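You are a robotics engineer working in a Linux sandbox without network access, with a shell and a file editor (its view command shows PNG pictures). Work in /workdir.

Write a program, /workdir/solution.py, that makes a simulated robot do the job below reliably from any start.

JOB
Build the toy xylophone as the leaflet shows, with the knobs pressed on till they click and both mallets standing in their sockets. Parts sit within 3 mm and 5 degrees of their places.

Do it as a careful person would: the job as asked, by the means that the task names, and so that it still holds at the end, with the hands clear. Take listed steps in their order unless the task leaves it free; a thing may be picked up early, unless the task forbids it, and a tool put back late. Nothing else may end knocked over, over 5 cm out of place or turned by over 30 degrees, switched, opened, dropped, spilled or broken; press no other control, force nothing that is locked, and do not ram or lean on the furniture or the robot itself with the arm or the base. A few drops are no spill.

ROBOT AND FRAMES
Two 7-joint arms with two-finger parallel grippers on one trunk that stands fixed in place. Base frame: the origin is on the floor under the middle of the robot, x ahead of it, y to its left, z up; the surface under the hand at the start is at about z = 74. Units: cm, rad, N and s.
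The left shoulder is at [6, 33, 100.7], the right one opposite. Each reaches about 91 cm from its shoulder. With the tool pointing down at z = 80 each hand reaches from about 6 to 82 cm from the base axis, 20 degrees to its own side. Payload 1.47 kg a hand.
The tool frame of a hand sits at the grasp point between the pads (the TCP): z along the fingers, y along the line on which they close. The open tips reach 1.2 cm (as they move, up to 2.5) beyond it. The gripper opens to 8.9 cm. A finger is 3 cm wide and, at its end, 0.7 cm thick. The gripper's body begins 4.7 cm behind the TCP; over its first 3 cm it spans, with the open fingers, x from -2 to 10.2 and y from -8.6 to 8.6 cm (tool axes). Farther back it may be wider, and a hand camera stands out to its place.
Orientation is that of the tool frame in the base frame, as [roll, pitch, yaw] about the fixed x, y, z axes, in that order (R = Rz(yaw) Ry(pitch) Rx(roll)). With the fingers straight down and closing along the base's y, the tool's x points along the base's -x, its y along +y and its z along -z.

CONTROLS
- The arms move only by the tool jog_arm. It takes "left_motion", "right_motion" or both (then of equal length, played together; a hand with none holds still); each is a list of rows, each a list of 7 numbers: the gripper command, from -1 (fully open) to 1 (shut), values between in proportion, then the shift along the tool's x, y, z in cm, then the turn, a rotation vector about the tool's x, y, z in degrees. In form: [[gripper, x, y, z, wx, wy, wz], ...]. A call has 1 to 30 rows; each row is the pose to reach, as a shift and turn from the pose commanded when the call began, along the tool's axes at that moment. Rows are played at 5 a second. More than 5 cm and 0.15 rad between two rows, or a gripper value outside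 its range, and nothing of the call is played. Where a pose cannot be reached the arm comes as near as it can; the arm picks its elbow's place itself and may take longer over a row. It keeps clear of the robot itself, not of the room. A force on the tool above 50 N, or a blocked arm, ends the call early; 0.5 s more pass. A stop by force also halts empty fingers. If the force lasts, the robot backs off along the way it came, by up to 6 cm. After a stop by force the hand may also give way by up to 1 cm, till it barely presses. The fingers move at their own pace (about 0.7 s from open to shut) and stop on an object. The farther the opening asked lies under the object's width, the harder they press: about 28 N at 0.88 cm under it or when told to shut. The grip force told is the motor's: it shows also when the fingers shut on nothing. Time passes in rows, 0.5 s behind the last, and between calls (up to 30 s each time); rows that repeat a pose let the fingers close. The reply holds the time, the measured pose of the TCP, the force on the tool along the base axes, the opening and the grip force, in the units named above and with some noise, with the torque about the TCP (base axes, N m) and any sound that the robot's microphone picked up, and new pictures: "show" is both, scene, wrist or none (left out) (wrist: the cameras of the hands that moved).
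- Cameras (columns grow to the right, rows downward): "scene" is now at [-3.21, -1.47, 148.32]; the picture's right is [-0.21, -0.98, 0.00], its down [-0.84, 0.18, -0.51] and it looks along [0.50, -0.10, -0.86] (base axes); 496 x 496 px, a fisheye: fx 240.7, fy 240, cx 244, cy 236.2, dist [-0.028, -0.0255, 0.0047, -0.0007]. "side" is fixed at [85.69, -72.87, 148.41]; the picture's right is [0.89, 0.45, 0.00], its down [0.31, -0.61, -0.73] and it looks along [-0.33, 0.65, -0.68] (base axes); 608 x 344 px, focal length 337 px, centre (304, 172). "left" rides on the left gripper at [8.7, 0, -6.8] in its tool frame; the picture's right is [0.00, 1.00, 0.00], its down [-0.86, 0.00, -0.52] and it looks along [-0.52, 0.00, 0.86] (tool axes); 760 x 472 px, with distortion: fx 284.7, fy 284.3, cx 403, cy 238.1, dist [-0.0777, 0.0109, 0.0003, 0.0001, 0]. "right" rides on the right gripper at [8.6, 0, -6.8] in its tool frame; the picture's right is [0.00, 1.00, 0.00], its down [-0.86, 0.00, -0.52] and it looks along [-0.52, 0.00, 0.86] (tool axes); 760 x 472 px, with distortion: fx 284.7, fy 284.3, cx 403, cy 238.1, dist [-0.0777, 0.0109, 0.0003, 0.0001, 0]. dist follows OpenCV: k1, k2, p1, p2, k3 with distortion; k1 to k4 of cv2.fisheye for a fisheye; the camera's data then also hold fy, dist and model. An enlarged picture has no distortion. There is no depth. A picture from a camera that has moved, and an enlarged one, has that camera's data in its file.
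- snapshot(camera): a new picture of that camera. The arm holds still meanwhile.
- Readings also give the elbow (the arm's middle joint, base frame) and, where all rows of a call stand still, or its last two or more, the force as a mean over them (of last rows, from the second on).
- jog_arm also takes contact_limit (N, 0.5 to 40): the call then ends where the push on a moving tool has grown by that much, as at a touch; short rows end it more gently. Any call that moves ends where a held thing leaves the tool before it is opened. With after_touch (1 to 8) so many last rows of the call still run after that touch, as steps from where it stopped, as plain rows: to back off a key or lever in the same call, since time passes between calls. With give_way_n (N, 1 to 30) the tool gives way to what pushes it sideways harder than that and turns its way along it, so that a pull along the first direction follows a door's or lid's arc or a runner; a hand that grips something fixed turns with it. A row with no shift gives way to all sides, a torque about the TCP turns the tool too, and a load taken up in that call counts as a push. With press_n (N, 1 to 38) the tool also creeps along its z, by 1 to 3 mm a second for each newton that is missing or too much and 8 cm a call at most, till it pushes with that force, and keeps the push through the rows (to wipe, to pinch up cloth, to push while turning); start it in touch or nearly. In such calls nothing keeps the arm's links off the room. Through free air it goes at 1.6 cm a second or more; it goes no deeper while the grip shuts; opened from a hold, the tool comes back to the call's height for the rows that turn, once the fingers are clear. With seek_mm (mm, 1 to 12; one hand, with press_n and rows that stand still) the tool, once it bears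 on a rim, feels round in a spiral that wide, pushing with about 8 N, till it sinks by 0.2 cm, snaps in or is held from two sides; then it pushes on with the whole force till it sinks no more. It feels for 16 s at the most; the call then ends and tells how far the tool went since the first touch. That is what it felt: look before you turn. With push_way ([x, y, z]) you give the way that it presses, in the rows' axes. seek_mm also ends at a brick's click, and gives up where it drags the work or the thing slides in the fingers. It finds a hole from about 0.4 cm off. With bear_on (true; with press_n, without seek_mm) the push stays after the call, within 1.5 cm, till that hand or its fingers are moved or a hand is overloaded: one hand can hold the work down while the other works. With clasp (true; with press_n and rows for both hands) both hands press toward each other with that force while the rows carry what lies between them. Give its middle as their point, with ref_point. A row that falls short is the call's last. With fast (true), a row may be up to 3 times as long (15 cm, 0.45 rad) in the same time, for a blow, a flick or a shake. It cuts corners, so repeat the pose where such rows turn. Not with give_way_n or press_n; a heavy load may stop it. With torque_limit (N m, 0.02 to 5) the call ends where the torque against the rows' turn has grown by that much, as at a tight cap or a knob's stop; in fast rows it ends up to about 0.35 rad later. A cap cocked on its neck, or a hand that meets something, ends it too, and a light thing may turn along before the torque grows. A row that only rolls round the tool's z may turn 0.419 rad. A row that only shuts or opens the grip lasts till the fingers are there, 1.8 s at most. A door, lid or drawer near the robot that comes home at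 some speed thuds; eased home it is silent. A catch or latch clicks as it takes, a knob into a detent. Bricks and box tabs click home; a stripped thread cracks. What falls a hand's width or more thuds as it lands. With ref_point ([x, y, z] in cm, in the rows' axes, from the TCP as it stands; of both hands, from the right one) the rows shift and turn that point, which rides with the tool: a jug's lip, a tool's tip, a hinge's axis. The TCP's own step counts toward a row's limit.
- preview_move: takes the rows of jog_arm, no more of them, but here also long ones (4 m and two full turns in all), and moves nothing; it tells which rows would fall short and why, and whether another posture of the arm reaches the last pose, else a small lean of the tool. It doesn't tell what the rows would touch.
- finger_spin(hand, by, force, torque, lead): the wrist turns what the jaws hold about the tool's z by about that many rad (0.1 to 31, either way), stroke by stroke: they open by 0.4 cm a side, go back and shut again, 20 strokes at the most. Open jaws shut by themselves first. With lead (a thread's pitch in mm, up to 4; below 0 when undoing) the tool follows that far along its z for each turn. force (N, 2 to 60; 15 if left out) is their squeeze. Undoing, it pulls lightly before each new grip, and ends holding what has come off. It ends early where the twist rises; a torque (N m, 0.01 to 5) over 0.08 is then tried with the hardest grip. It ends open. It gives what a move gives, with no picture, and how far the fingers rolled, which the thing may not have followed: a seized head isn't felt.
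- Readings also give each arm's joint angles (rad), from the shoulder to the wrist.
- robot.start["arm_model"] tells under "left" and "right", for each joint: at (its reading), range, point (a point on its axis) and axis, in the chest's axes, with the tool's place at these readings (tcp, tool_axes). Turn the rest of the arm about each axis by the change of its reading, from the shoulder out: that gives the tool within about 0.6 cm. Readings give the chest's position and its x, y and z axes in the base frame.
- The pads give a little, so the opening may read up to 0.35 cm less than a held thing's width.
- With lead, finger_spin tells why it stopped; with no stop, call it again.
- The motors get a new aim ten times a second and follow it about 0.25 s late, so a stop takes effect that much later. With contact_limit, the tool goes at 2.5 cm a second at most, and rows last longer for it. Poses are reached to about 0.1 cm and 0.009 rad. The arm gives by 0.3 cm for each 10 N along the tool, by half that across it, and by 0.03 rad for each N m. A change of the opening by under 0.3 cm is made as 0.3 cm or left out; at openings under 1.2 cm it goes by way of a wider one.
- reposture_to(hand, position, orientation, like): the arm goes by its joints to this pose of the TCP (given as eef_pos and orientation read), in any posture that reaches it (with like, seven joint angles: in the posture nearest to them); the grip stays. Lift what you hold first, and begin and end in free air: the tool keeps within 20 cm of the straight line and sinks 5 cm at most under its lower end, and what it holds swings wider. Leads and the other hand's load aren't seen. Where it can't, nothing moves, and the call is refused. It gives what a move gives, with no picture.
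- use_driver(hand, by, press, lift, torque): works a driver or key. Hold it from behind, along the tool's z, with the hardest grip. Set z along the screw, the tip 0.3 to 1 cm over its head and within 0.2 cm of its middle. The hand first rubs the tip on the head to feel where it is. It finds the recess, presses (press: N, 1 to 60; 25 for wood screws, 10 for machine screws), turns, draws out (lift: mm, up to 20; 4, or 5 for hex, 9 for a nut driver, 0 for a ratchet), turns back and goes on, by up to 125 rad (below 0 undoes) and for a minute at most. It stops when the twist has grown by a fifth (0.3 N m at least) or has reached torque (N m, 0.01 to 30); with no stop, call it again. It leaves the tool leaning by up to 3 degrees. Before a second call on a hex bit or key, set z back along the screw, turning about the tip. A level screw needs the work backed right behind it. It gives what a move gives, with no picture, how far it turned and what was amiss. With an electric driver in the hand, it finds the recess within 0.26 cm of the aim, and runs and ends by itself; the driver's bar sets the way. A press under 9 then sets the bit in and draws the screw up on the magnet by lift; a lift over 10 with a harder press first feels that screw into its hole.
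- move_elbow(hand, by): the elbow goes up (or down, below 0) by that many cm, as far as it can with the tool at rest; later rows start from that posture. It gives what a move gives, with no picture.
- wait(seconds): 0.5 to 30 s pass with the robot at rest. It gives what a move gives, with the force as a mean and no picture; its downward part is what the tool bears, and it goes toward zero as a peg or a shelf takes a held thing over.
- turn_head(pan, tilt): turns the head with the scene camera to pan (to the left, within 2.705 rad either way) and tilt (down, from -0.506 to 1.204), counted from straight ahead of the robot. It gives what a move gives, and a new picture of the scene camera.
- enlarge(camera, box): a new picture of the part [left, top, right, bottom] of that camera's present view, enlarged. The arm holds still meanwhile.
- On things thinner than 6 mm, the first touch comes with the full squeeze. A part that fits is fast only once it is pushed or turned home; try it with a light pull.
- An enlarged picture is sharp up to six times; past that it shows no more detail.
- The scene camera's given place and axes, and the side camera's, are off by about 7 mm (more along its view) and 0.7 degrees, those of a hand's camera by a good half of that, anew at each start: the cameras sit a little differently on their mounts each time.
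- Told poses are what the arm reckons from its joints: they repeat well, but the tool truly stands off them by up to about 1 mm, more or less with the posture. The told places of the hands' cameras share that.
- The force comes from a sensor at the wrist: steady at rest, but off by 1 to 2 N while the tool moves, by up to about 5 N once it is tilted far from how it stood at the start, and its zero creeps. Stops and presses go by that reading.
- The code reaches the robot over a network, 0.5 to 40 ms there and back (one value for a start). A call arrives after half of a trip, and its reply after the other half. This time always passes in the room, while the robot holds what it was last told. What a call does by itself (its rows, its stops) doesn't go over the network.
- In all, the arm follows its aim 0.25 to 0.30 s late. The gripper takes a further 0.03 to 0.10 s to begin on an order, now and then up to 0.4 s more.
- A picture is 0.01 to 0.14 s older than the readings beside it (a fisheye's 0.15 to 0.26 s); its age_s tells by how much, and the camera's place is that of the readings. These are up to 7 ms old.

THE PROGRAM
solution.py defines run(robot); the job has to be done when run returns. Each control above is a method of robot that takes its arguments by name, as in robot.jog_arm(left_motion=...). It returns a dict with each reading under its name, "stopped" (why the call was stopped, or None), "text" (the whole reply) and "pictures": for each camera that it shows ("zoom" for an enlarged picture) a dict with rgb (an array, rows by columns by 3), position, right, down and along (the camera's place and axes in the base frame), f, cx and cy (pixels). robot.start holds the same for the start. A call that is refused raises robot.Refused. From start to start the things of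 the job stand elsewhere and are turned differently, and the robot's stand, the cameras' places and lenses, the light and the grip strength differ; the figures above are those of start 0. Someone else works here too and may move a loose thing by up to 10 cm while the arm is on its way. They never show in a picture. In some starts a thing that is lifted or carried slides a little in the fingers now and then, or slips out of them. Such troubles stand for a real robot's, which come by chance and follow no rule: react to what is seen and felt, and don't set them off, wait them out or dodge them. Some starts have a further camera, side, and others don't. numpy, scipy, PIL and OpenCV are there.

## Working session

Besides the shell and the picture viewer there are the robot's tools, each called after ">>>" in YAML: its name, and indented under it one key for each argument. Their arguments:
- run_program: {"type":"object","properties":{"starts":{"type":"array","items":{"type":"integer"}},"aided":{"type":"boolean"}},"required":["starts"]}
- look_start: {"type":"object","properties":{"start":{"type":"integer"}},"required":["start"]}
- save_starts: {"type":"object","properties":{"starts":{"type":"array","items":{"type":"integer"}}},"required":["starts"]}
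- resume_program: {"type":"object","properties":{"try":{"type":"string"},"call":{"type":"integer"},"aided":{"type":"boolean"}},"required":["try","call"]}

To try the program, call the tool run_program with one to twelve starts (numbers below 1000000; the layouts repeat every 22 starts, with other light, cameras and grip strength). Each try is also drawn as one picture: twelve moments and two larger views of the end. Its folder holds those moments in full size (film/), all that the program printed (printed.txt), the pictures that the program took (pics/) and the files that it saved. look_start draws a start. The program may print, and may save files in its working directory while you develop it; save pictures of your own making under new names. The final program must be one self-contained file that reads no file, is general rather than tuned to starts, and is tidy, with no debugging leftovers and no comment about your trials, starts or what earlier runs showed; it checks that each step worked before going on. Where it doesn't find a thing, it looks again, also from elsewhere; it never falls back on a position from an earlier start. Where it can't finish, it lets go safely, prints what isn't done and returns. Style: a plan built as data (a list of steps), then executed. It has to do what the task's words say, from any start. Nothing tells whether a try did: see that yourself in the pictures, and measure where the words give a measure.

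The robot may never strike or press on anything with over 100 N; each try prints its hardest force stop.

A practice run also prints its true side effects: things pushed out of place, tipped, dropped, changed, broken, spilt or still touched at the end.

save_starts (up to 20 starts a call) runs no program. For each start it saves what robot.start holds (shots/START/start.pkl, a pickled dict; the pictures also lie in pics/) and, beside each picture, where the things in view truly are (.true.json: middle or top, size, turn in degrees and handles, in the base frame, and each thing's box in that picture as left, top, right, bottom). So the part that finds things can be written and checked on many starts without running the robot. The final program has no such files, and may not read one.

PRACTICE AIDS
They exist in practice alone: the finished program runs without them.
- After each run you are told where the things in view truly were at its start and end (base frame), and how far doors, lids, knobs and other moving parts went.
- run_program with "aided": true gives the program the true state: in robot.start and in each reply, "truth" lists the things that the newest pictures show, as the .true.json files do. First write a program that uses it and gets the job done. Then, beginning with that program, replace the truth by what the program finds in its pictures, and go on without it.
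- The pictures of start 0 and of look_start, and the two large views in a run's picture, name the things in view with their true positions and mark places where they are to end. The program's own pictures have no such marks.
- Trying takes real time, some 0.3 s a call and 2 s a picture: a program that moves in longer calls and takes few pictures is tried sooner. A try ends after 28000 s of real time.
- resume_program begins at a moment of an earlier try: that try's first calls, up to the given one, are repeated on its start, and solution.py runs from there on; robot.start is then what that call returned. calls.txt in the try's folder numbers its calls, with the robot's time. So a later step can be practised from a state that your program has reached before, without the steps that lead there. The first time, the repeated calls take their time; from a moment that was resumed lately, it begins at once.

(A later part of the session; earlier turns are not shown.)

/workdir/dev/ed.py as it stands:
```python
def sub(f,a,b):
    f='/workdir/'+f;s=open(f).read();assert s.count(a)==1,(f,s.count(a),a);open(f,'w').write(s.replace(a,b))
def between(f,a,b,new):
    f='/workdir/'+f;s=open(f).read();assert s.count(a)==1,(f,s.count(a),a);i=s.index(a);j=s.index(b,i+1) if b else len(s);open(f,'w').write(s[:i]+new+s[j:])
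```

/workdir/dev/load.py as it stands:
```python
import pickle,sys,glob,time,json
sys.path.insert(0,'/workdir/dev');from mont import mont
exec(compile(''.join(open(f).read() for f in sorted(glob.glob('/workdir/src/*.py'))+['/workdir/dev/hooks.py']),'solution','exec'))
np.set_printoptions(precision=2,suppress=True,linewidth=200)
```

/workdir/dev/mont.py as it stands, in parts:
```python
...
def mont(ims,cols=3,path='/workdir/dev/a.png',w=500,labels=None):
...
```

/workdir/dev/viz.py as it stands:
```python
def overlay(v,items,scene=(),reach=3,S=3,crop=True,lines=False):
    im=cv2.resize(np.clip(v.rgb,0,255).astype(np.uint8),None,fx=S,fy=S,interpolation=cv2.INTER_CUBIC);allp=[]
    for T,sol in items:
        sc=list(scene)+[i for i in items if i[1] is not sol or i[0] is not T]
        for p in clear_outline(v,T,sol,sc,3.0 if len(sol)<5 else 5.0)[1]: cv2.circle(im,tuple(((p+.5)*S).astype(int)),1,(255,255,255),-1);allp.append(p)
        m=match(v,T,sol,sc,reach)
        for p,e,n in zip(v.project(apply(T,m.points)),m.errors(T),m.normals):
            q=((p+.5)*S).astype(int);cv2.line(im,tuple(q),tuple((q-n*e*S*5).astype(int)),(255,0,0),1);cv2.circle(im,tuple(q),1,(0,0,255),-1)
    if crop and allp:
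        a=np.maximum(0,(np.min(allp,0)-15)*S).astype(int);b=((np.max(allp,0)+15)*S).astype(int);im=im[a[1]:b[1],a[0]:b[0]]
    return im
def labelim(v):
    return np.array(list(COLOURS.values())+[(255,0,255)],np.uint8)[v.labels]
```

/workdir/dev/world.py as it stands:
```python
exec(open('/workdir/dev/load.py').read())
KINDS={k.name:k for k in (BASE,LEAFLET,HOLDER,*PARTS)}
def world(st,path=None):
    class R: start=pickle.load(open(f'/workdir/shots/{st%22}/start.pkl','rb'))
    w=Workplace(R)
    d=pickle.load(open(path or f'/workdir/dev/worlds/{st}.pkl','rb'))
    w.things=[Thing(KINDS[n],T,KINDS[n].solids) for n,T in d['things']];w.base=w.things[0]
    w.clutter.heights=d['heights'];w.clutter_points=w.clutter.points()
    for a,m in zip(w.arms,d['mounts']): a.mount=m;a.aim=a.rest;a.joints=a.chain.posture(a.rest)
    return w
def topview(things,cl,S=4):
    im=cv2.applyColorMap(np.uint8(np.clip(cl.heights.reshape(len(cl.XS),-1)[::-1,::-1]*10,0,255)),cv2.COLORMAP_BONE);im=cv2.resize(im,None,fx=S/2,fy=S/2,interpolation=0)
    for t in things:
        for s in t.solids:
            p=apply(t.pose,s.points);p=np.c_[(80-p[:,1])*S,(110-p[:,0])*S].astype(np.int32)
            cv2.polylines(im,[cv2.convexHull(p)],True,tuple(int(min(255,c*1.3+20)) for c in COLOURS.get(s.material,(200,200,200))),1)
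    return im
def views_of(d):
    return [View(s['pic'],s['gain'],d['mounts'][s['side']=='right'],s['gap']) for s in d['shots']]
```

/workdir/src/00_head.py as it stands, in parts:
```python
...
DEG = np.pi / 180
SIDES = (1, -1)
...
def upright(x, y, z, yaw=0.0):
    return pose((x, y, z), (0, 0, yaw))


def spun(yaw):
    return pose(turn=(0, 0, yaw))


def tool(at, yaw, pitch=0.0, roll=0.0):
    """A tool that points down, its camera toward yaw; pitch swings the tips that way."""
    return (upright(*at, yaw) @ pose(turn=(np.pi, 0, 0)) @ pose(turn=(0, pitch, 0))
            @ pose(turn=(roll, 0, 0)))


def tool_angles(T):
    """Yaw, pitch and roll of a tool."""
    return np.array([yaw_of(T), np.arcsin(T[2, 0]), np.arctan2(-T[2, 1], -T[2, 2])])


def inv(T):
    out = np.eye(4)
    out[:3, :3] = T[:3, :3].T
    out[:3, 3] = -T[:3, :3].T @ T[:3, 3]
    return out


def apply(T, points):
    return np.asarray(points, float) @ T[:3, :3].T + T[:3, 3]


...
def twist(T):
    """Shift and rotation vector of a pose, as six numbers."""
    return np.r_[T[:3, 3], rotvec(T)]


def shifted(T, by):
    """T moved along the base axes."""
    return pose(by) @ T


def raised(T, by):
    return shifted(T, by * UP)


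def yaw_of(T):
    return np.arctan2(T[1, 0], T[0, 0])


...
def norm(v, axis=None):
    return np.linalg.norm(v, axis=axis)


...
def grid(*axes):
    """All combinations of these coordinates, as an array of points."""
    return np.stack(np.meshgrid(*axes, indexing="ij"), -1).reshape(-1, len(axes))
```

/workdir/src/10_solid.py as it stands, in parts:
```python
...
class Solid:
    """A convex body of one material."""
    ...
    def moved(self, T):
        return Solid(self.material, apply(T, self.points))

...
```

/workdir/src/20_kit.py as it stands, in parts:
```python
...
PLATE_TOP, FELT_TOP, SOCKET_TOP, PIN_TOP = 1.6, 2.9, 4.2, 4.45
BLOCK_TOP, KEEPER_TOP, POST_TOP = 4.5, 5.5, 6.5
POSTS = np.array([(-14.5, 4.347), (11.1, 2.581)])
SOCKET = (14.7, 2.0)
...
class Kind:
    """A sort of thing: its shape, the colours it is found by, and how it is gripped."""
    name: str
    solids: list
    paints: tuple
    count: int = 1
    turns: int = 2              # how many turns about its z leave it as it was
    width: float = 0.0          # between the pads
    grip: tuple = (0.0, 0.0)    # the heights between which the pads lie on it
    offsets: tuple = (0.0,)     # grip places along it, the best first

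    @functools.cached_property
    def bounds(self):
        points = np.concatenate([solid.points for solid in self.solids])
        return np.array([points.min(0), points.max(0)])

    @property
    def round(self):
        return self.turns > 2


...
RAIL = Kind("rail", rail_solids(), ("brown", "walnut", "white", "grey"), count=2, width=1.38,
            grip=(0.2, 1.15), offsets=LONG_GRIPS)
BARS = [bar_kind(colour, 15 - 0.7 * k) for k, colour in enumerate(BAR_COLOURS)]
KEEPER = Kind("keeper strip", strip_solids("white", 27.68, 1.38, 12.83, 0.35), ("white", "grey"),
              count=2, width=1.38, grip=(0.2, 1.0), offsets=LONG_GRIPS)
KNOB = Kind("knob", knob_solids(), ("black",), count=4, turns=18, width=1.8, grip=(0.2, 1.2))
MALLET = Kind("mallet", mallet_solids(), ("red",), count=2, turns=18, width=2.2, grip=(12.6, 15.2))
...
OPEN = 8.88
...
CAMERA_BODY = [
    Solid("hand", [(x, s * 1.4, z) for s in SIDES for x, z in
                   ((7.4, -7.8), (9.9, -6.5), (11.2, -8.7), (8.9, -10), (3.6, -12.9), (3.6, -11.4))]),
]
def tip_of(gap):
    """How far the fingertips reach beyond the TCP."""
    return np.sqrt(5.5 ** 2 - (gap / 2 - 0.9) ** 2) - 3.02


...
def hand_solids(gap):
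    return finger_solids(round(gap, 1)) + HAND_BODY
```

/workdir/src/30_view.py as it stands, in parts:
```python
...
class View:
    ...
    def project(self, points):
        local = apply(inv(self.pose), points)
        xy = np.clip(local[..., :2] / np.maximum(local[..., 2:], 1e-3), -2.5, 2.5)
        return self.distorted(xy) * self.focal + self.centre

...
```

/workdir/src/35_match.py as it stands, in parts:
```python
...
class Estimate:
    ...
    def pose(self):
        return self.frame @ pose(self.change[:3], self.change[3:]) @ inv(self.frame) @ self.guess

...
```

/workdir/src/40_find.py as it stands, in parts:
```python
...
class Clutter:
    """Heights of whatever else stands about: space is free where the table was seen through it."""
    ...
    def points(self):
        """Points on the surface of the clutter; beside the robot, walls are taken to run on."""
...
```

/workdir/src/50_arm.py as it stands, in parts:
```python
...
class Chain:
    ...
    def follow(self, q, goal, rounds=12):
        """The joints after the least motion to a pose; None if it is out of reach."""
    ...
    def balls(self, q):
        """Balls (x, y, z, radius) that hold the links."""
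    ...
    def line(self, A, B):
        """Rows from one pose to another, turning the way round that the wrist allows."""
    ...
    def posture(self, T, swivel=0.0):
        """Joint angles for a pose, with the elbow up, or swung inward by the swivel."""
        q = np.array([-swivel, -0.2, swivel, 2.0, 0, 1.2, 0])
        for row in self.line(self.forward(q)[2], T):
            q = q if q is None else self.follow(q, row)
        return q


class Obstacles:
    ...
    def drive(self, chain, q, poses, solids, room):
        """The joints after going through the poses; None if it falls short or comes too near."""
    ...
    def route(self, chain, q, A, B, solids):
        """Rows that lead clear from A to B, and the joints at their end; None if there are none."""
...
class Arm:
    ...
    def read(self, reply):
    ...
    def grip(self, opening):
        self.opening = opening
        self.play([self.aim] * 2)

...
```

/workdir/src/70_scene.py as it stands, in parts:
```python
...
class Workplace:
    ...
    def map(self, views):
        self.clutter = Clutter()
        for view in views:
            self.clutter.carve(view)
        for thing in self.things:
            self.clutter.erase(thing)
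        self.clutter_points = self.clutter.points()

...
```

View /workdir/dev/a.png

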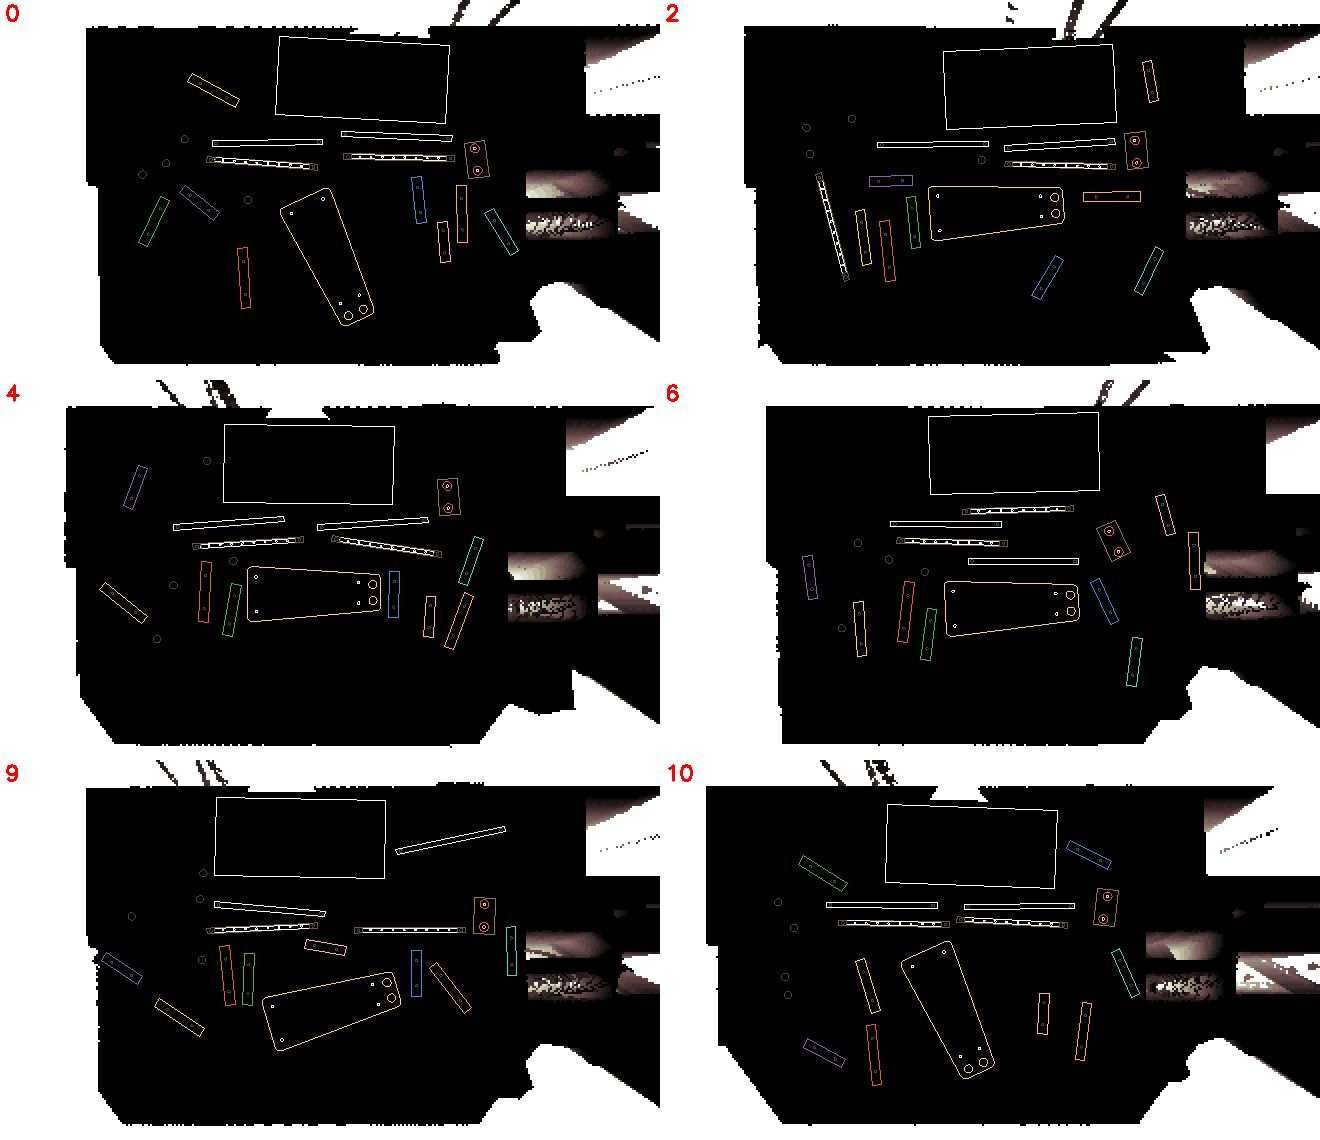

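```bash
cd /workdir && git init -q . 2>/dev/null; cat > .gitignore <<'E'
runs/
shots/
pics/
start0/
*.png
*.pkl
E
python3 - <<'E'
exec(open('dev/ed.py').read())
sub('src/20_kit.py','''    @property
    def round(self):
        return self.turns > 2
''','''    @functools.cached_property
    def bulk(self):
        return Solid("load", np.concatenate([solid.points for solid in self.solids]))

    def alike(self, T):
        """All poses that fill the same space as this one."""
        return [T @ spun(2 * np.pi * k / self.turns) for k in range(self.turns)]
''')
E
cat > src/75_plan.py <<'E'
# ---------------------------------------------------------------- choosing a way to carry a part

HOVER = 6.0                 # the height from which the hand looks at a part before it takes it
SIGHT = 3.0                 # the height over its entry at which a part is first lined up
PITCHES = np.array([0, 10, 20, 30, 40, 50, 60, -15, -30]) * DEG
SWIVELS = (0.0, 0.35, 0.7, -0.35)
SLACKS = (1.4, 0.8)         # how much wider than a part the fingers open for it
RELEASE_SLACK = 0.7
LEAST_ROOM = 0.15


@dataclass
class Move:
    """A way to carry a thing; `hold` is the pose of the tool in the frame of the thing."""
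    cost: float
    arm: Arm
    thing: Thing
    hold: np.ndarray
    start: np.ndarray
    opening: float
    goal: np.ndarray
    step: Step
    swivel: float = 0.0


def holds(kind):
    """Poses of the tool in the frame of a part, with the pads on its sides, and their costs."""
    tip = tip_of(kind.width)
    pad = grid(np.linspace(-1.5, 1.5, 31), [0], np.linspace(tip - 4.2, tip, 43))
    for pitch in PITCHES:
        T = tool((0, 0, 0), 0, pitch)
        x, _, z = apply(T, pad).T
        lift = kind.grip[0] - z.min()
        middle = x[z + lift < kind.grip[1]].mean()
        for rank, offset in enumerate(kind.offsets):
            cost = 0.25 * rank + (pitch / (15 * DEG)) ** 2 * (0.6 if pitch > 0 else 3)
            yield cost, shifted(T, (offset - middle, 0, lift))


def hand_cost(arm, obstacles, T, opening):
    """How awkward and how cramped a pose of the hand is; infinite where it is impossible."""
    strain = max(arm.chain.strain(T), arm.chain.strain(raised(T, HOVER)))
    if strain == np.inf:
        return strain
    room = obstacles.room(T, hand_solids(opening) + CAMERA_BODY)
    return strain + 1.2 / room if room > LEAST_ROOM else np.inf


class Planner:
    """Finds moves that the arms can make without touching anything."""

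    def __init__(self, workplace):
        self.workplace = workplace

    def moves(self, things, goals, step):
        """All moves whose two ends are possible, the easiest first."""
        kind, found = things[0].kind, []
        for arm in self.workplace.arms:
            obstacles = self.workplace.obstacles(arm)
            for cost, hold in holds(kind):
                picks = [min((hand_cost(arm, obstacles, T @ hold, kind.width + slack) - slack, slack)
                             for slack in SLACKS) + (thing, T)
                         for thing in things for T in kind.alike(thing.pose)]
                picks = [pick for pick in picks if pick[0] < np.inf]
                for goal in (T for seat in goals for T in kind.alike(seat) if picks):
                    place = hand_cost(arm, obstacles, raised(goal @ hold, step.drop),
                                      kind.width + RELEASE_SLACK)
                    found += [Move(cost + pick + place, arm, thing, hold, T, kind.width + slack,
                                   goal, step)
                              for pick, slack, thing, T in picks if place < np.inf]
        return sorted(found, key=lambda move: move.cost)

    def rehearse(self, move):
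        """Goes through a move in thought; tells whether it can be made, and sets its swivel."""
        arm, kind, step = move.arm, move.thing.kind, move.step
        pick, place = move.start @ move.hold, raised(move.goal @ move.hold, step.drop)
        hover, above = raised(pick, HOVER), raised(move.goal @ move.hold, step.lead + SIGHT)
        wide = hand_solids(move.opening) + CAMERA_BODY
        narrow = hand_solids(kind.width + RELEASE_SLACK) + CAMERA_BODY
        loaded = narrow + [kind.bulk.moved(inv(move.hold))]
        before, after = (self.workplace.obstacles(arm, *gone) for gone in ((), (move.thing,)))
        for move.swivel in SWIVELS:
            q = arm.chain.posture(arm.rest, move.swivel)
            for obstacles, A, B, solids, straight in (
                    (before, arm.rest, hover, wide, False), (before, hover, pick, wide, True),
                    (after, hover, above, loaded, False), (after, above, place, narrow, True),
                    (after, above, arm.rest, narrow, False)):
                if straight:
                    q = obstacles.drive(arm.chain, q, [A, B, A], solids, LEAST_ROOM)
                else:
                    q = (obstacles.route(arm.chain, q, A, B, solids) or (None, None))[1]
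                if q is None:
                    break
            else:
                return True
        return False

    def best(self, things, goals, step, tries=12):
        """The easiest move that takes one of the things to one of the goals, or None."""
        failed = []
        for move in self.moves(things, goals, step):
            ends = move.start @ move.hold, move.goal @ move.hold
            if not any(all(norm(twist(inv(A) @ B) * (1, 1, 1, 12, 12, 12)) < 4
                           for A, B in zip(ends, other)) for other in failed):
                if self.rehearse(move):
                    return move
                failed.append(ends)
                log("   rehearsal failed", move.arm.side, move.cost)  #dbg
                if len(failed) == tries:
                    break
        return None


E
python3 - <<'E'
exec(open('dev/ed.py').read())
between('src/20_kit.py','@dataclass(frozen=True, eq=False)\nclass Step','# ---------------------------------------------------------------- the hand','''@dataclass(frozen=True, eq=False)
class Step:
    """Parts of one kind go into these seats, given in the frame of the base."""
    kind: Kind
    seats: list
    lead: float             # how far above its seat a part meets its posts, pins or socket
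    drop: float = 0.0       # how far above its seat the fingers have to let go of it
    click: bool = False     # it has to be pressed till it clicks


def strip_seats(z):
    (x, y), (dx, dy) = POSTS.mean(0), POSTS[1] - POSTS[0]
    return [upright(x, s * y, z, s * np.arctan2(dy, dx)) for s in SIDES]


PLAN = [
    Step(RAIL, strip_seats(PLATE_TOP), POST_TOP - PLATE_TOP, drop=0.2),
    *(Step(bar, [upright(-11.5 + 2.8 * k, 0, FELT_TOP, np.pi / 2)], PIN_TOP - FELT_TOP, drop=0.95)
      for k, bar in enumerate(BARS)),
    Step(KEEPER, strip_seats(BLOCK_TOP), POST_TOP - BLOCK_TOP, drop=0.2),
    Step(KNOB, [upright(x, s * y, KEEPER_TOP) for x, y in POSTS for s in SIDES],
         POST_TOP - KEEPER_TOP, click=True),
    Step(MALLET, [upright(SOCKET[0], s * SOCKET[1], PLATE_TOP) for s in SIDES],
         SOCKET_TOP - PLATE_TOP, drop=0.3),
]


''')
E
cat > dev/tplan.py <<'E'
exec(open('/workdir/dev/world.py').read())
log=lambda *a:None
for st in map(int,sys.argv[1:]):
    w=world(st);P=Planner(w);out=[];t0=time.time();w.base.solids=list(w.base.solids)
    for step in PLAN:
        seats=list(step.seats)
        while seats:
            things=[t for t in w.things if t.kind is step.kind];t1=time.time()
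            m=P.best(things,[w.base.pose@s for s in seats],step);t1=time.time()-t1
            if m is None: out.append(f'**{step.kind.name[:4]} NONE {t1:.0f}s');th=max(things,key=lambda t:t.place[0]);k=0
            else:
                th=m.thing;k=int(np.argmin([norm((w.base.pose@s)[:3,3]-m.goal[:3,3]) for s in seats]))
                p=tool_angles(m.hold)[1]/DEG
                if m.cost>6 or p or m.swivel or t1>5: out.append(f'{step.kind.name[:4]} {m.arm.side[0]} c{m.cost:.0f} p{p:.0f} o{m.hold[0,3]:.0f}'+(f' s{m.swivel}' if m.swivel else '')+(f' {t1:.0f}s' if t1>5 else ''))
            w.things.remove(th);s=seats.pop(k);w.base.solids+=[x.moved(s) for x in step.kind.solids]
    print(st,f'{time.time()-t0:.0f}s',' | '.join(out),flush=True)
E
(python3 dev/tplan.py 0 1 2 3 4 5 6 7 8 > /tmp/a.txt 2>&1 & python3 dev/tplan.py 9 10 11 12 13 15 16 18 20 > /tmp/b.txt 2>&1; wait; cat /tmp/a.txt /tmp/b.txt)
```

```text
0 5s **yell NONE 0s | teal r c6 p0 o2 | knob l c3 p10 o-0 | mall r c1 p10 o-0
1 5s pink r c7 p20 o-0 | **keep NONE 0s | knob l c4 p20 o-0 | mall r c1 p10 o-0 | mall r c2 p10 o-0
2 6s gree l c6 p0 o2 | **pink NONE 1s | knob r c3 p10 o-0 | knob l c3 p10 o-0 | knob l c3 p20 o-0 | mall r c1 p10 o-0
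3 5s oran r c6 p20 o-0 | yell l c6 p20 o-0 | gree l c8 p30 o-4 | keep r c6 p20 o-2 | knob l c3 p10 o-0 | knob l c3 p10 o-0 | mall r c1 p10 o-0
4 6s gree l c6 p20 o-2 | blue r c8 p10 o2 | purp l c6 p20 o-4 | knob l c14 p60 o-1 | mall r c2 p10 o-0 | mall r c4 p20 o-0
5 6s oran r c7 p20 o-4 | pink r c12 p40 o-5 | knob l c3 p20 o-0 | knob l c5 p30 o-0
6 9s rail l c4 p10 o4 | **rail NONE 0s | oran r c10 p0 o4 | gree l c6 p10 o-0 | purp l c12 p50 o-3 s0.7 | pink r c7 p20 o-0 | knob l c3 p10 o-0 | knob l c3 p20 o-0
7 7s rail l c4 p10 o4 | teal r c9 p20 o-2 s0.7 | blue r c6 p10 o-2 | **purp NONE 0s | keep l c5 p10 o-4 | knob l c3 p20 o-0 | mall r c1 p10 o-0 | mall r c2 p10 o-0
8 6s teal r c6 p0 o-4 | keep r c2 p10 o4 | knob l c9 p40 o-1 | mall r c1 p10 o-0
9 18s **teal NONE 0s | purp l c6 p20 o-4 | **keep NONE 0s | **knob NONE 6s | **knob NONE 6s | knob l c3 p10 o-0 | mall r c1 p10 o-0
10 6s gree l c7 p20 o-2 | teal r c6 p10 o-0 | **blue NONE 0s | knob l c3 p10 o-0 | mall r c1 p10 o-0
11 6s rail r c4 p10 o4 | gree l c7 p0 o-4 | keep r c5 p10 o-4 | knob l c3 p10 o-0 | mall r c1 p10 o-0 | mall r c3 p20 o-0
12 6s rail r c5 p10 o4 | **red  NONE 0s | oran r c7 p20 o-0 | blue r c6 p10 o-2 | keep l c2 p10 o4 | knob l c3 p10 o-0 | knob l c3 p10 o-0 | mall r c1 p10 o-0
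13 6s rail r c3 p10 o4 | red  l c2 p10 o-0 | gree l c6 p20 o-2 | keep r c4 p10 o-2 | knob l c3 p10 o-0 | knob l c6 p30 o-0 | mall r c3 p20 o-0 | mall r c5 p30 o-1
15 9s rail r c4 p10 o4 | rail l c9 p20 o-4 s0.35 | pink r c23 p60 o-5 | knob l c3 p0 o-0 s-0.35 | knob l c5 p30 o-0 s0.35 | knob l c7 p30 o-0 s-0.35 | mall r c1 p10 o-0 s-0.35
16 5s **teal NONE 0s | **pink NONE 0s | knob l c3 p10 o-0 | knob l c4 p20 o-0 | knob l c7 p30 o-0 | mall r c2 p10 o-0
18 6s rail l c3 p10 o4 | red  l c1 p10 o-0 | **blue NONE 1s | keep l c6 p20 o-4 s0.35 | knob l c3 p10 o-0 | knob l c3 p10 o-0 | knob l c8 p40 o-1 s0.35
20 18s oran r c6 p20 o-0 | yell l c7 p0 o4 | teal r c6 p10 o-0 | blue r c6 p10 o-2 | **purp NONE 0s | knob l c3 p10 o-0 s0.35 | knob l c3 p20 o-0 | **mall NONE 5s | **mall NONE 5s
```

```bash
cd /workdir && cat > dev/thard.py <<'E'
exec(open('/workdir/dev/world.py').read())
CASES=[(0,'yellow bar'),(1,'keeper strip'),(2,'pink bar'),(6,'rail'),(7,'purple bar'),(9,'teal bar'),(9,'keeper strip'),(10,'blue bar'),(12,'red bar'),(16,'teal bar'),(16,'pink bar'),(18,'blue bar'),(20,'purple bar'),(15,'pink bar'),(5,'pink bar')]
for st,name in CASES[int(sys.argv[1])::2]:
    w=world(st);kind=KINDS[name];order=[s.kind for s in PLAN]
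    th=max([t for t in w.things if t.kind is kind],key=lambda t:t.place[0])
    w.things=[t for t in w.things if t is th or t.kind not in order or order.index(t.kind)>order.index(kind)]
    L=kind.bounds[1,0];res={}
    for arm in w.arms:
        ob=w.obstacles(arm,th)
        for skew in(0,15,-15,30,-30,45,-45):
          for roll in(0,10,-10,20,-20,30,-30):
            op=round(min(OPEN,kind.width/np.cos(skew*DEG)+2*np.tan(abs(skew)*DEG)+.9),1);tip=tip_of(kind.width)
            for pitch in(0,10,20,30,40,50,60):
                T=tool((0,0,0),skew*DEG,pitch*DEG,roll*DEG);c=apply(T,grid([-1.5,1.5],[-op/2-.68,op/2+.68],[tip]))
                low=apply(T,[-1.5*(pitch>0),0,tip]);H=shifted(T,(-low[0],-low[1],.2-c[:,2].min()))
                for off in np.linspace(-L+1.2,L-1.2,7):
                    for P in kind.alike(th.pose):
                        c=hand_cost(arm,ob,P@shifted(H,(off,0,0)),op)
                        if c<np.inf: res.setdefault((abs(skew),abs(roll)),[]).append((round(c,1),arm.side[0],pitch,round(off,1)))
    keys=[k for k in res if not any(o!=k and o[0]<=k[0] and o[1]<=k[1] for o in res)]
    print(st,name,th.place[:2].round(),round(yaw_of(th.pose)/DEG),[(k,len(res[k]),*map(str,min(res[k]))) for k in sorted(keys)],flush=True)
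E
(python3 dev/thard.py 0 > /tmp/a.txt 2>&1 & python3 dev/thard.py 1 > /tmp/b.txt 2>&1; wait; cat /tmp/a.txt /tmp/b.txt)
```

```text
0 yellow bar [87. 27.] 61 [((0, 10), 9, '2.4', 'l', '40', '-5.6'), ((15, 0), 10, '2.1', 'l', '50', '-3.7')]
2 pink bar [ 90. -43.] 10 [((0, 0), 18, '1.6', 'r', '60', '1.3')]
7 purple bar [78. 39.] 101 [((0, 10), 60, '0.9', 'l', '0', '-1.4'), ((15, 0), 42, '0.9', 'l', '40', '4.2')]
9 keeper strip [ 90. -33.] 102 [((0, 30), 39, '1.6', 'r', '0', '-8.4'), ((15, 20), 14, '1.7', 'r', '50', '-4.2'), ((30, 10), 12, '1.4', 'r', '60', '0.0'), ((45, 0), 12, '1.1', 'r', '60', '-4.2')]
12 red bar [87. 30.] 126 [((0, 0), 10, '1.2', 'l', '50', '-6.3')]
16 pink bar [ 72. -46.] -180 [((0, 10), 4, '2.4', 'r', '30', '3.9')]
20 purple bar [91. 20.] 117 [((0, 10), 4, '2.2', 'l', '60', '-4.2'), ((15, 0), 4, '1.6', 'l', '60', '-4.2')]
5 pink bar [ 58. -30.] 25 [((0, 0), 35, '0.8', 'r', '0', '3.9')]
1 keeper strip [78.  8.] 91 [((0, 0), 3, '3.1', 'l', '40', '-12.6')]
6 rail [77. -9.] 92 [((0, 0), 1, '8.1', 'l', '50', '-12.6')]
9 teal bar [ 62. -48.] 1 [((0, 10), 2, '4.2', 'r', '30', '-3.3'), ((30, 0), 10, '1.6', 'r', '60', '-4.9')]
10 blue bar [ 86. -27.] 63 [((15, 20), 2, '3.7', 'r', '0', '0.0'), ((30, 10), 3, '6.6', 'r', '20', '0.0')]
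16 teal bar [ 82. -41.] 95 [((0, 10), 5, '3.2', 'r', '30', '-4.9'), ((15, 0), 2, '3.5', 'r', '30', '-4.9')]
18 blue bar [ 86. -35.] 58 [((0, 0), 4, '2.5', 'r', '50', '-4.6')]
15 pink bar [ 82. -44.] 122 [((0, 0), 11, '1.8', 'r', '40', '-3.9')]
```

```bash
cd /workdir && cat > dev/tdbg.py <<'E'
exec(open('/workdir/dev/world.py').read())
def upto(st,kind):
    w=world(st);w.base.solids=list(w.base.solids)
    for s in PLAN:
        if s.kind is kind: return w,s
        w.things=[t for t in w.things if t.kind is not s.kind];w.base.solids+=[x.moved(T) for T in s.seats for x in s.kind.solids]
def why(ob,chain,q,poses,solids):
    for i,T in enumerate(poses):
        q=chain.follow(q,T)
        if q is None: return f'ik{i}/{len(poses)}'
        b=chain.balls(q);d,j=ob.tree.query(b[:,:3]);k=np.argmin(d-b[:,3])
        if d[k]-b[k,3]<.8: return f'ball{k} {i}/{len(poses)} {ob.points[j[k]]} q{q}'
        if ob.room(T,solids)<.15: return f'hand{i}/{len(poses)}'
    return q
if __name__=='__main__':
  for st,kind in((9,KNOB),(20,MALLET)):
    w,s=upto(st,kind);P=Planner(w);th=[t for t in w.things if t.kind is kind];print([t.place for t in th])
    for t in th:
      for m in P.moves([t],[w.base.pose@x for x in s.seats],s)[:1]:
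        a=m.arm;pick=m.start@m.hold;ob=w.obstacles(a);print(st,a.side,m.cost,pick[:3,3],tool_angles(pick)/DEG,(m.goal@m.hold)[:3,3],tool_angles(m.goal@m.hold)/DEG,P.rehearse(m))
        for sw in SWIVELS:
            q=a.chain.posture(a.rest,sw);h=raised(pick,15)
            print('   ',sw,why(ob,a.chain,q,a.chain.line(a.rest,h)+a.chain.line(h,pick),hand_solids(m.opening)))
E
python3 dev/tdbg.py
```

```text
[array([60.04, 29.54, 74.  ]), array([70.88, 47.09, 74.  ]), array([75.19, 29.98, 74.  ]), array([81.66, 29.16, 74.  ])]
9 left 2.6849133940411267 [60.04 29.54 76.68] [62.68  0.   -0.  ] [40.02  9.48 82.18] [-73.64   0.    -0.  ] True
    0.0 [-0.02  0.53  0.09  1.95 -0.07  0.67  1.21]
    0.35 [-0.29  0.56  0.38  1.94 -0.31  0.7   1.37]
    0.7 [-0.54  0.65  0.66  1.92 -0.56  0.76  1.53]
    -0.35 [ 0.26  0.54 -0.2   1.94  0.17  0.68  1.04]
9 left 2.698945059674764 [70.88 47.09 76.68] [46.71  0.   -0.  ] [40.02  9.48 82.18] [-73.64   0.    -0.  ] False
    0.0 ball18 9/14 [ 62.   55.5 116. ] q[-0.15  0.75 -0.11  1.11  0.08  1.29  0.56]
    0.35 ball18 8/14 [ 61.5  55.5 118. ] q[-0.37  0.6   0.24  1.31 -0.14  1.24  0.61]
    0.7 ball9 6/14 [ 25.   55.5 130. ] q[-0.7   0.39  0.65  1.6  -0.25  1.23  0.56]
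    -0.35 ball18 9/14 [ 61.5  55.5 116. ] q[ 0.04  0.79 -0.43  1.1   0.31  1.31  0.46]
9 left 2.7783582993442115 [75.01 30.07 76.9 ] [-25.26  10.    -0.  ] [ 53.82 -12.95  82.4 ] [-73.64  10.    -0.  ] True
    0.0 [ 0.    0.88  0.03  1.36  0.07  0.74 -0.47]
    0.35 [-0.19  0.91  0.3   1.35 -0.24  0.76 -0.3 ]
    0.7 [-0.35  0.98  0.55  1.34 -0.51  0.81 -0.16]
    -0.35 [ 0.2   0.9  -0.24  1.35  0.36  0.78 -0.62]
9 left 6.149572513539655 [81.53 29.46 77.1 ] [-66.61  30.    -0.  ] [ 53.78 -12.82  82.6 ] [-73.64  30.    -0.  ] True
    0.0 [-0.12  1.23  0.1   0.78  0.47  1.02 -1.49]
    0.35 [-0.23  1.25  0.38  0.79  0.17  0.98 -1.39]
    0.7 ball9 10/17 [ 34.   55.5 122. ] q[-0.49  0.72  0.64  1.32 -0.04  0.96 -1.  ]
    -0.35 [-0.01  1.24 -0.18  0.75  0.76  1.08 -1.56]
[array([ 68.24, -49.91,  74.5 ]), array([ 73.55, -48.29,  74.5 ])]
20 right 1.0067876703673448 [ 68.24 -49.91  89.58] [62.04  0.   -0.  ] [ 55.65 -19.52  90.68] [-58.11   0.    -0.  ] False
    0.0 ball18 6/12 [ 55.5 -57.  130. ] q[-0.1   0.5  -0.24  1.14  0.12  1.52 -1.27]
    0.35 ball18 6/12 [ 55.5 -57.  130. ] q[-0.35  0.49  0.12  1.14 -0.06  1.51 -1.18]
    0.7 ball18 5/12 [ 55.5 -57.  131. ] q[-0.62  0.35  0.45  1.37 -0.15  1.46 -0.99]
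    -0.35 ball18 6/12 [ 55.5 -57.  130. ] q[ 0.13  0.55 -0.62  1.13  0.31  1.54 -1.37]
20 right 1.2969659551934374 [ 73.39 -48.25  89.8 ] [-15.74  10.    -0.  ] [ 55.56 -19.37  90.9 ] [-58.11  10.    -0.  ] True
    0.0 [-0.11  0.71 -0.16  1.29  0.11  0.98 -0.  ]
    0.35 ball18 8/14 [ 56. -57. 129.] q[-0.34  0.54  0.19  1.11 -0.11  1.34  0.08]
    0.7 ball18 7/14 [ 55.5 -57.  129. ] q[-0.62  0.43  0.54  1.3  -0.23  1.32  0.12]
    -0.35 [ 0.1   0.76 -0.49  1.28  0.38  1.02 -0.14]
```

```bash
cd /workdir && python3 - <<'E'
exec(open('/workdir/dev/world.py').read())
d=pickle.load(open('runs/011_start20/log.pkl','rb'));V=views_of(d);ims=[]
for v in (V[8],V[9],V[10]):
    p=v.project(np.array([60,-60,76.])).astype(int);x0=max(0,p[0]-110);y0=max(0,p[1]-80)
    ims.append(np.clip(v.rgb,0,255).astype(np.uint8)[y0:y0+160,x0:x0+240]);ims.append(labelim(v)[y0:y0+160,x0:x0+240])
mont(ims,2,w=600)
H=d['heights'].reshape(len(Clutter.XS),-1)
np.set_printoptions(linewidth=250)
print(H[98:142:2,44:72][:,::-1].astype(int))
E
```

```text
Traceback (most recent call last):
  File "<stdin>", line 5, in <module>
NameError: name 'labelim' is not defined
```

View /workdir/dev/a.png

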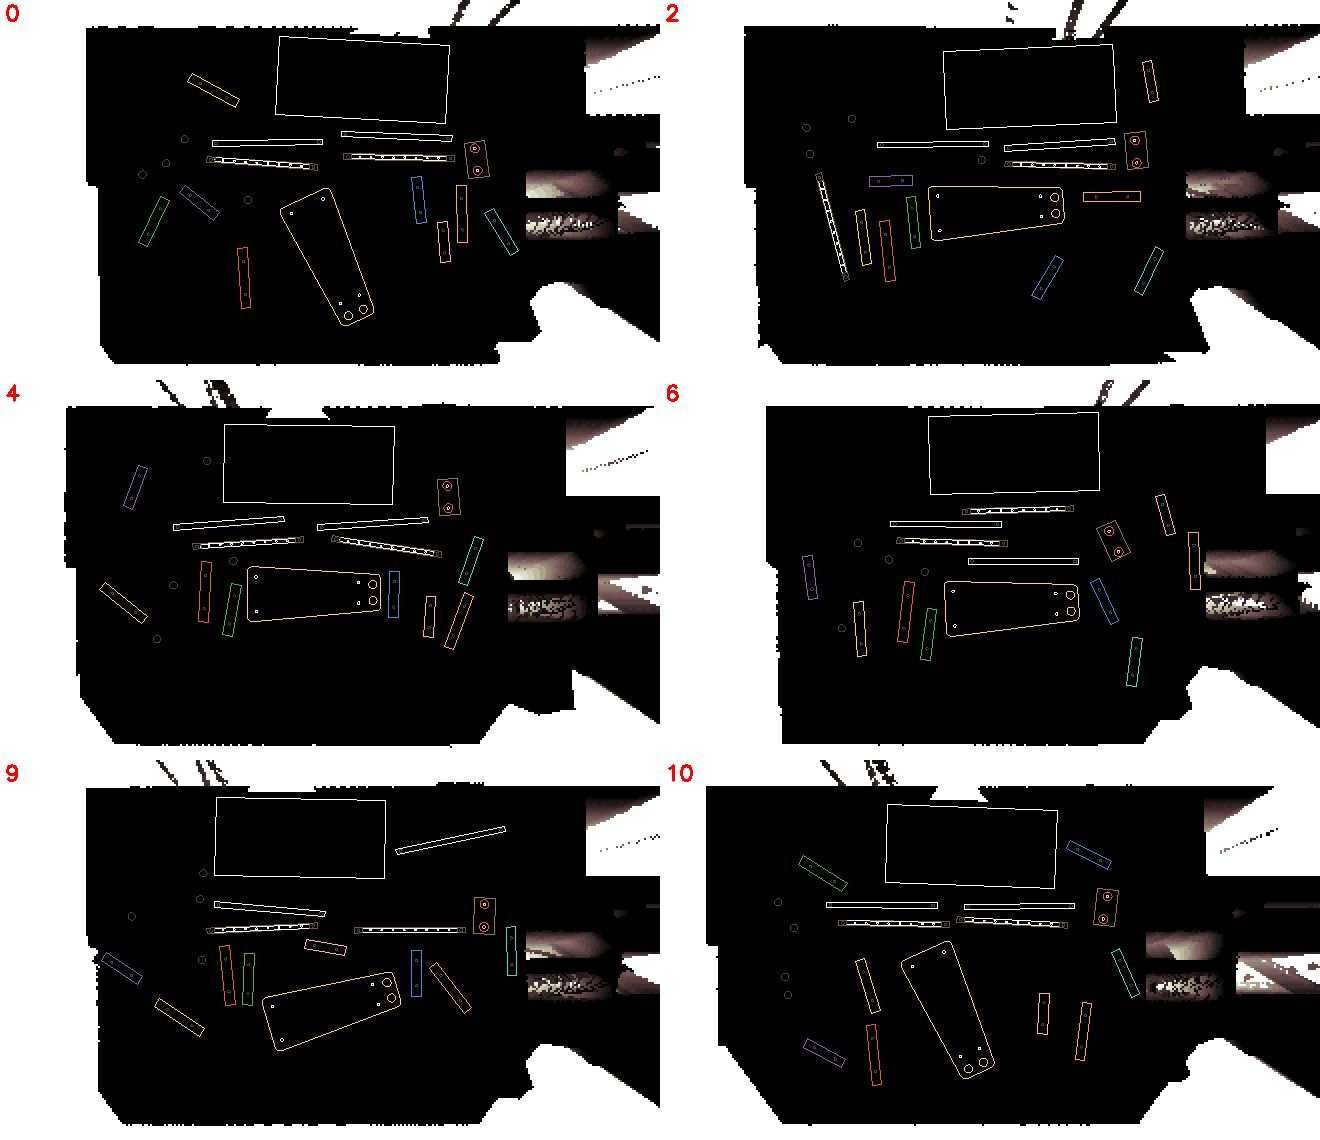

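```bash
cd /workdir && echo "exec(open('/workdir/dev/viz.py').read())" >> dev/world.py && python3 - <<'E'
exec(open('/workdir/dev/world.py').read())
d=pickle.load(open('runs/011_start20/log.pkl','rb'));V=views_of(d);ims=[]
for v in (V[8],V[9]):
    p=v.project(np.array([60,-60,76.])).astype(int);x0=max(0,p[0]-110);y0=max(0,p[1]-80)
    ims.append(np.clip(v.rgb,0,255).astype(np.uint8)[y0:y0+160,x0:x0+240]);ims.append(labelim(v)[y0:y0+160,x0:x0+240])
mont(ims,2,w=450)
E
```

```text
(no output)
```

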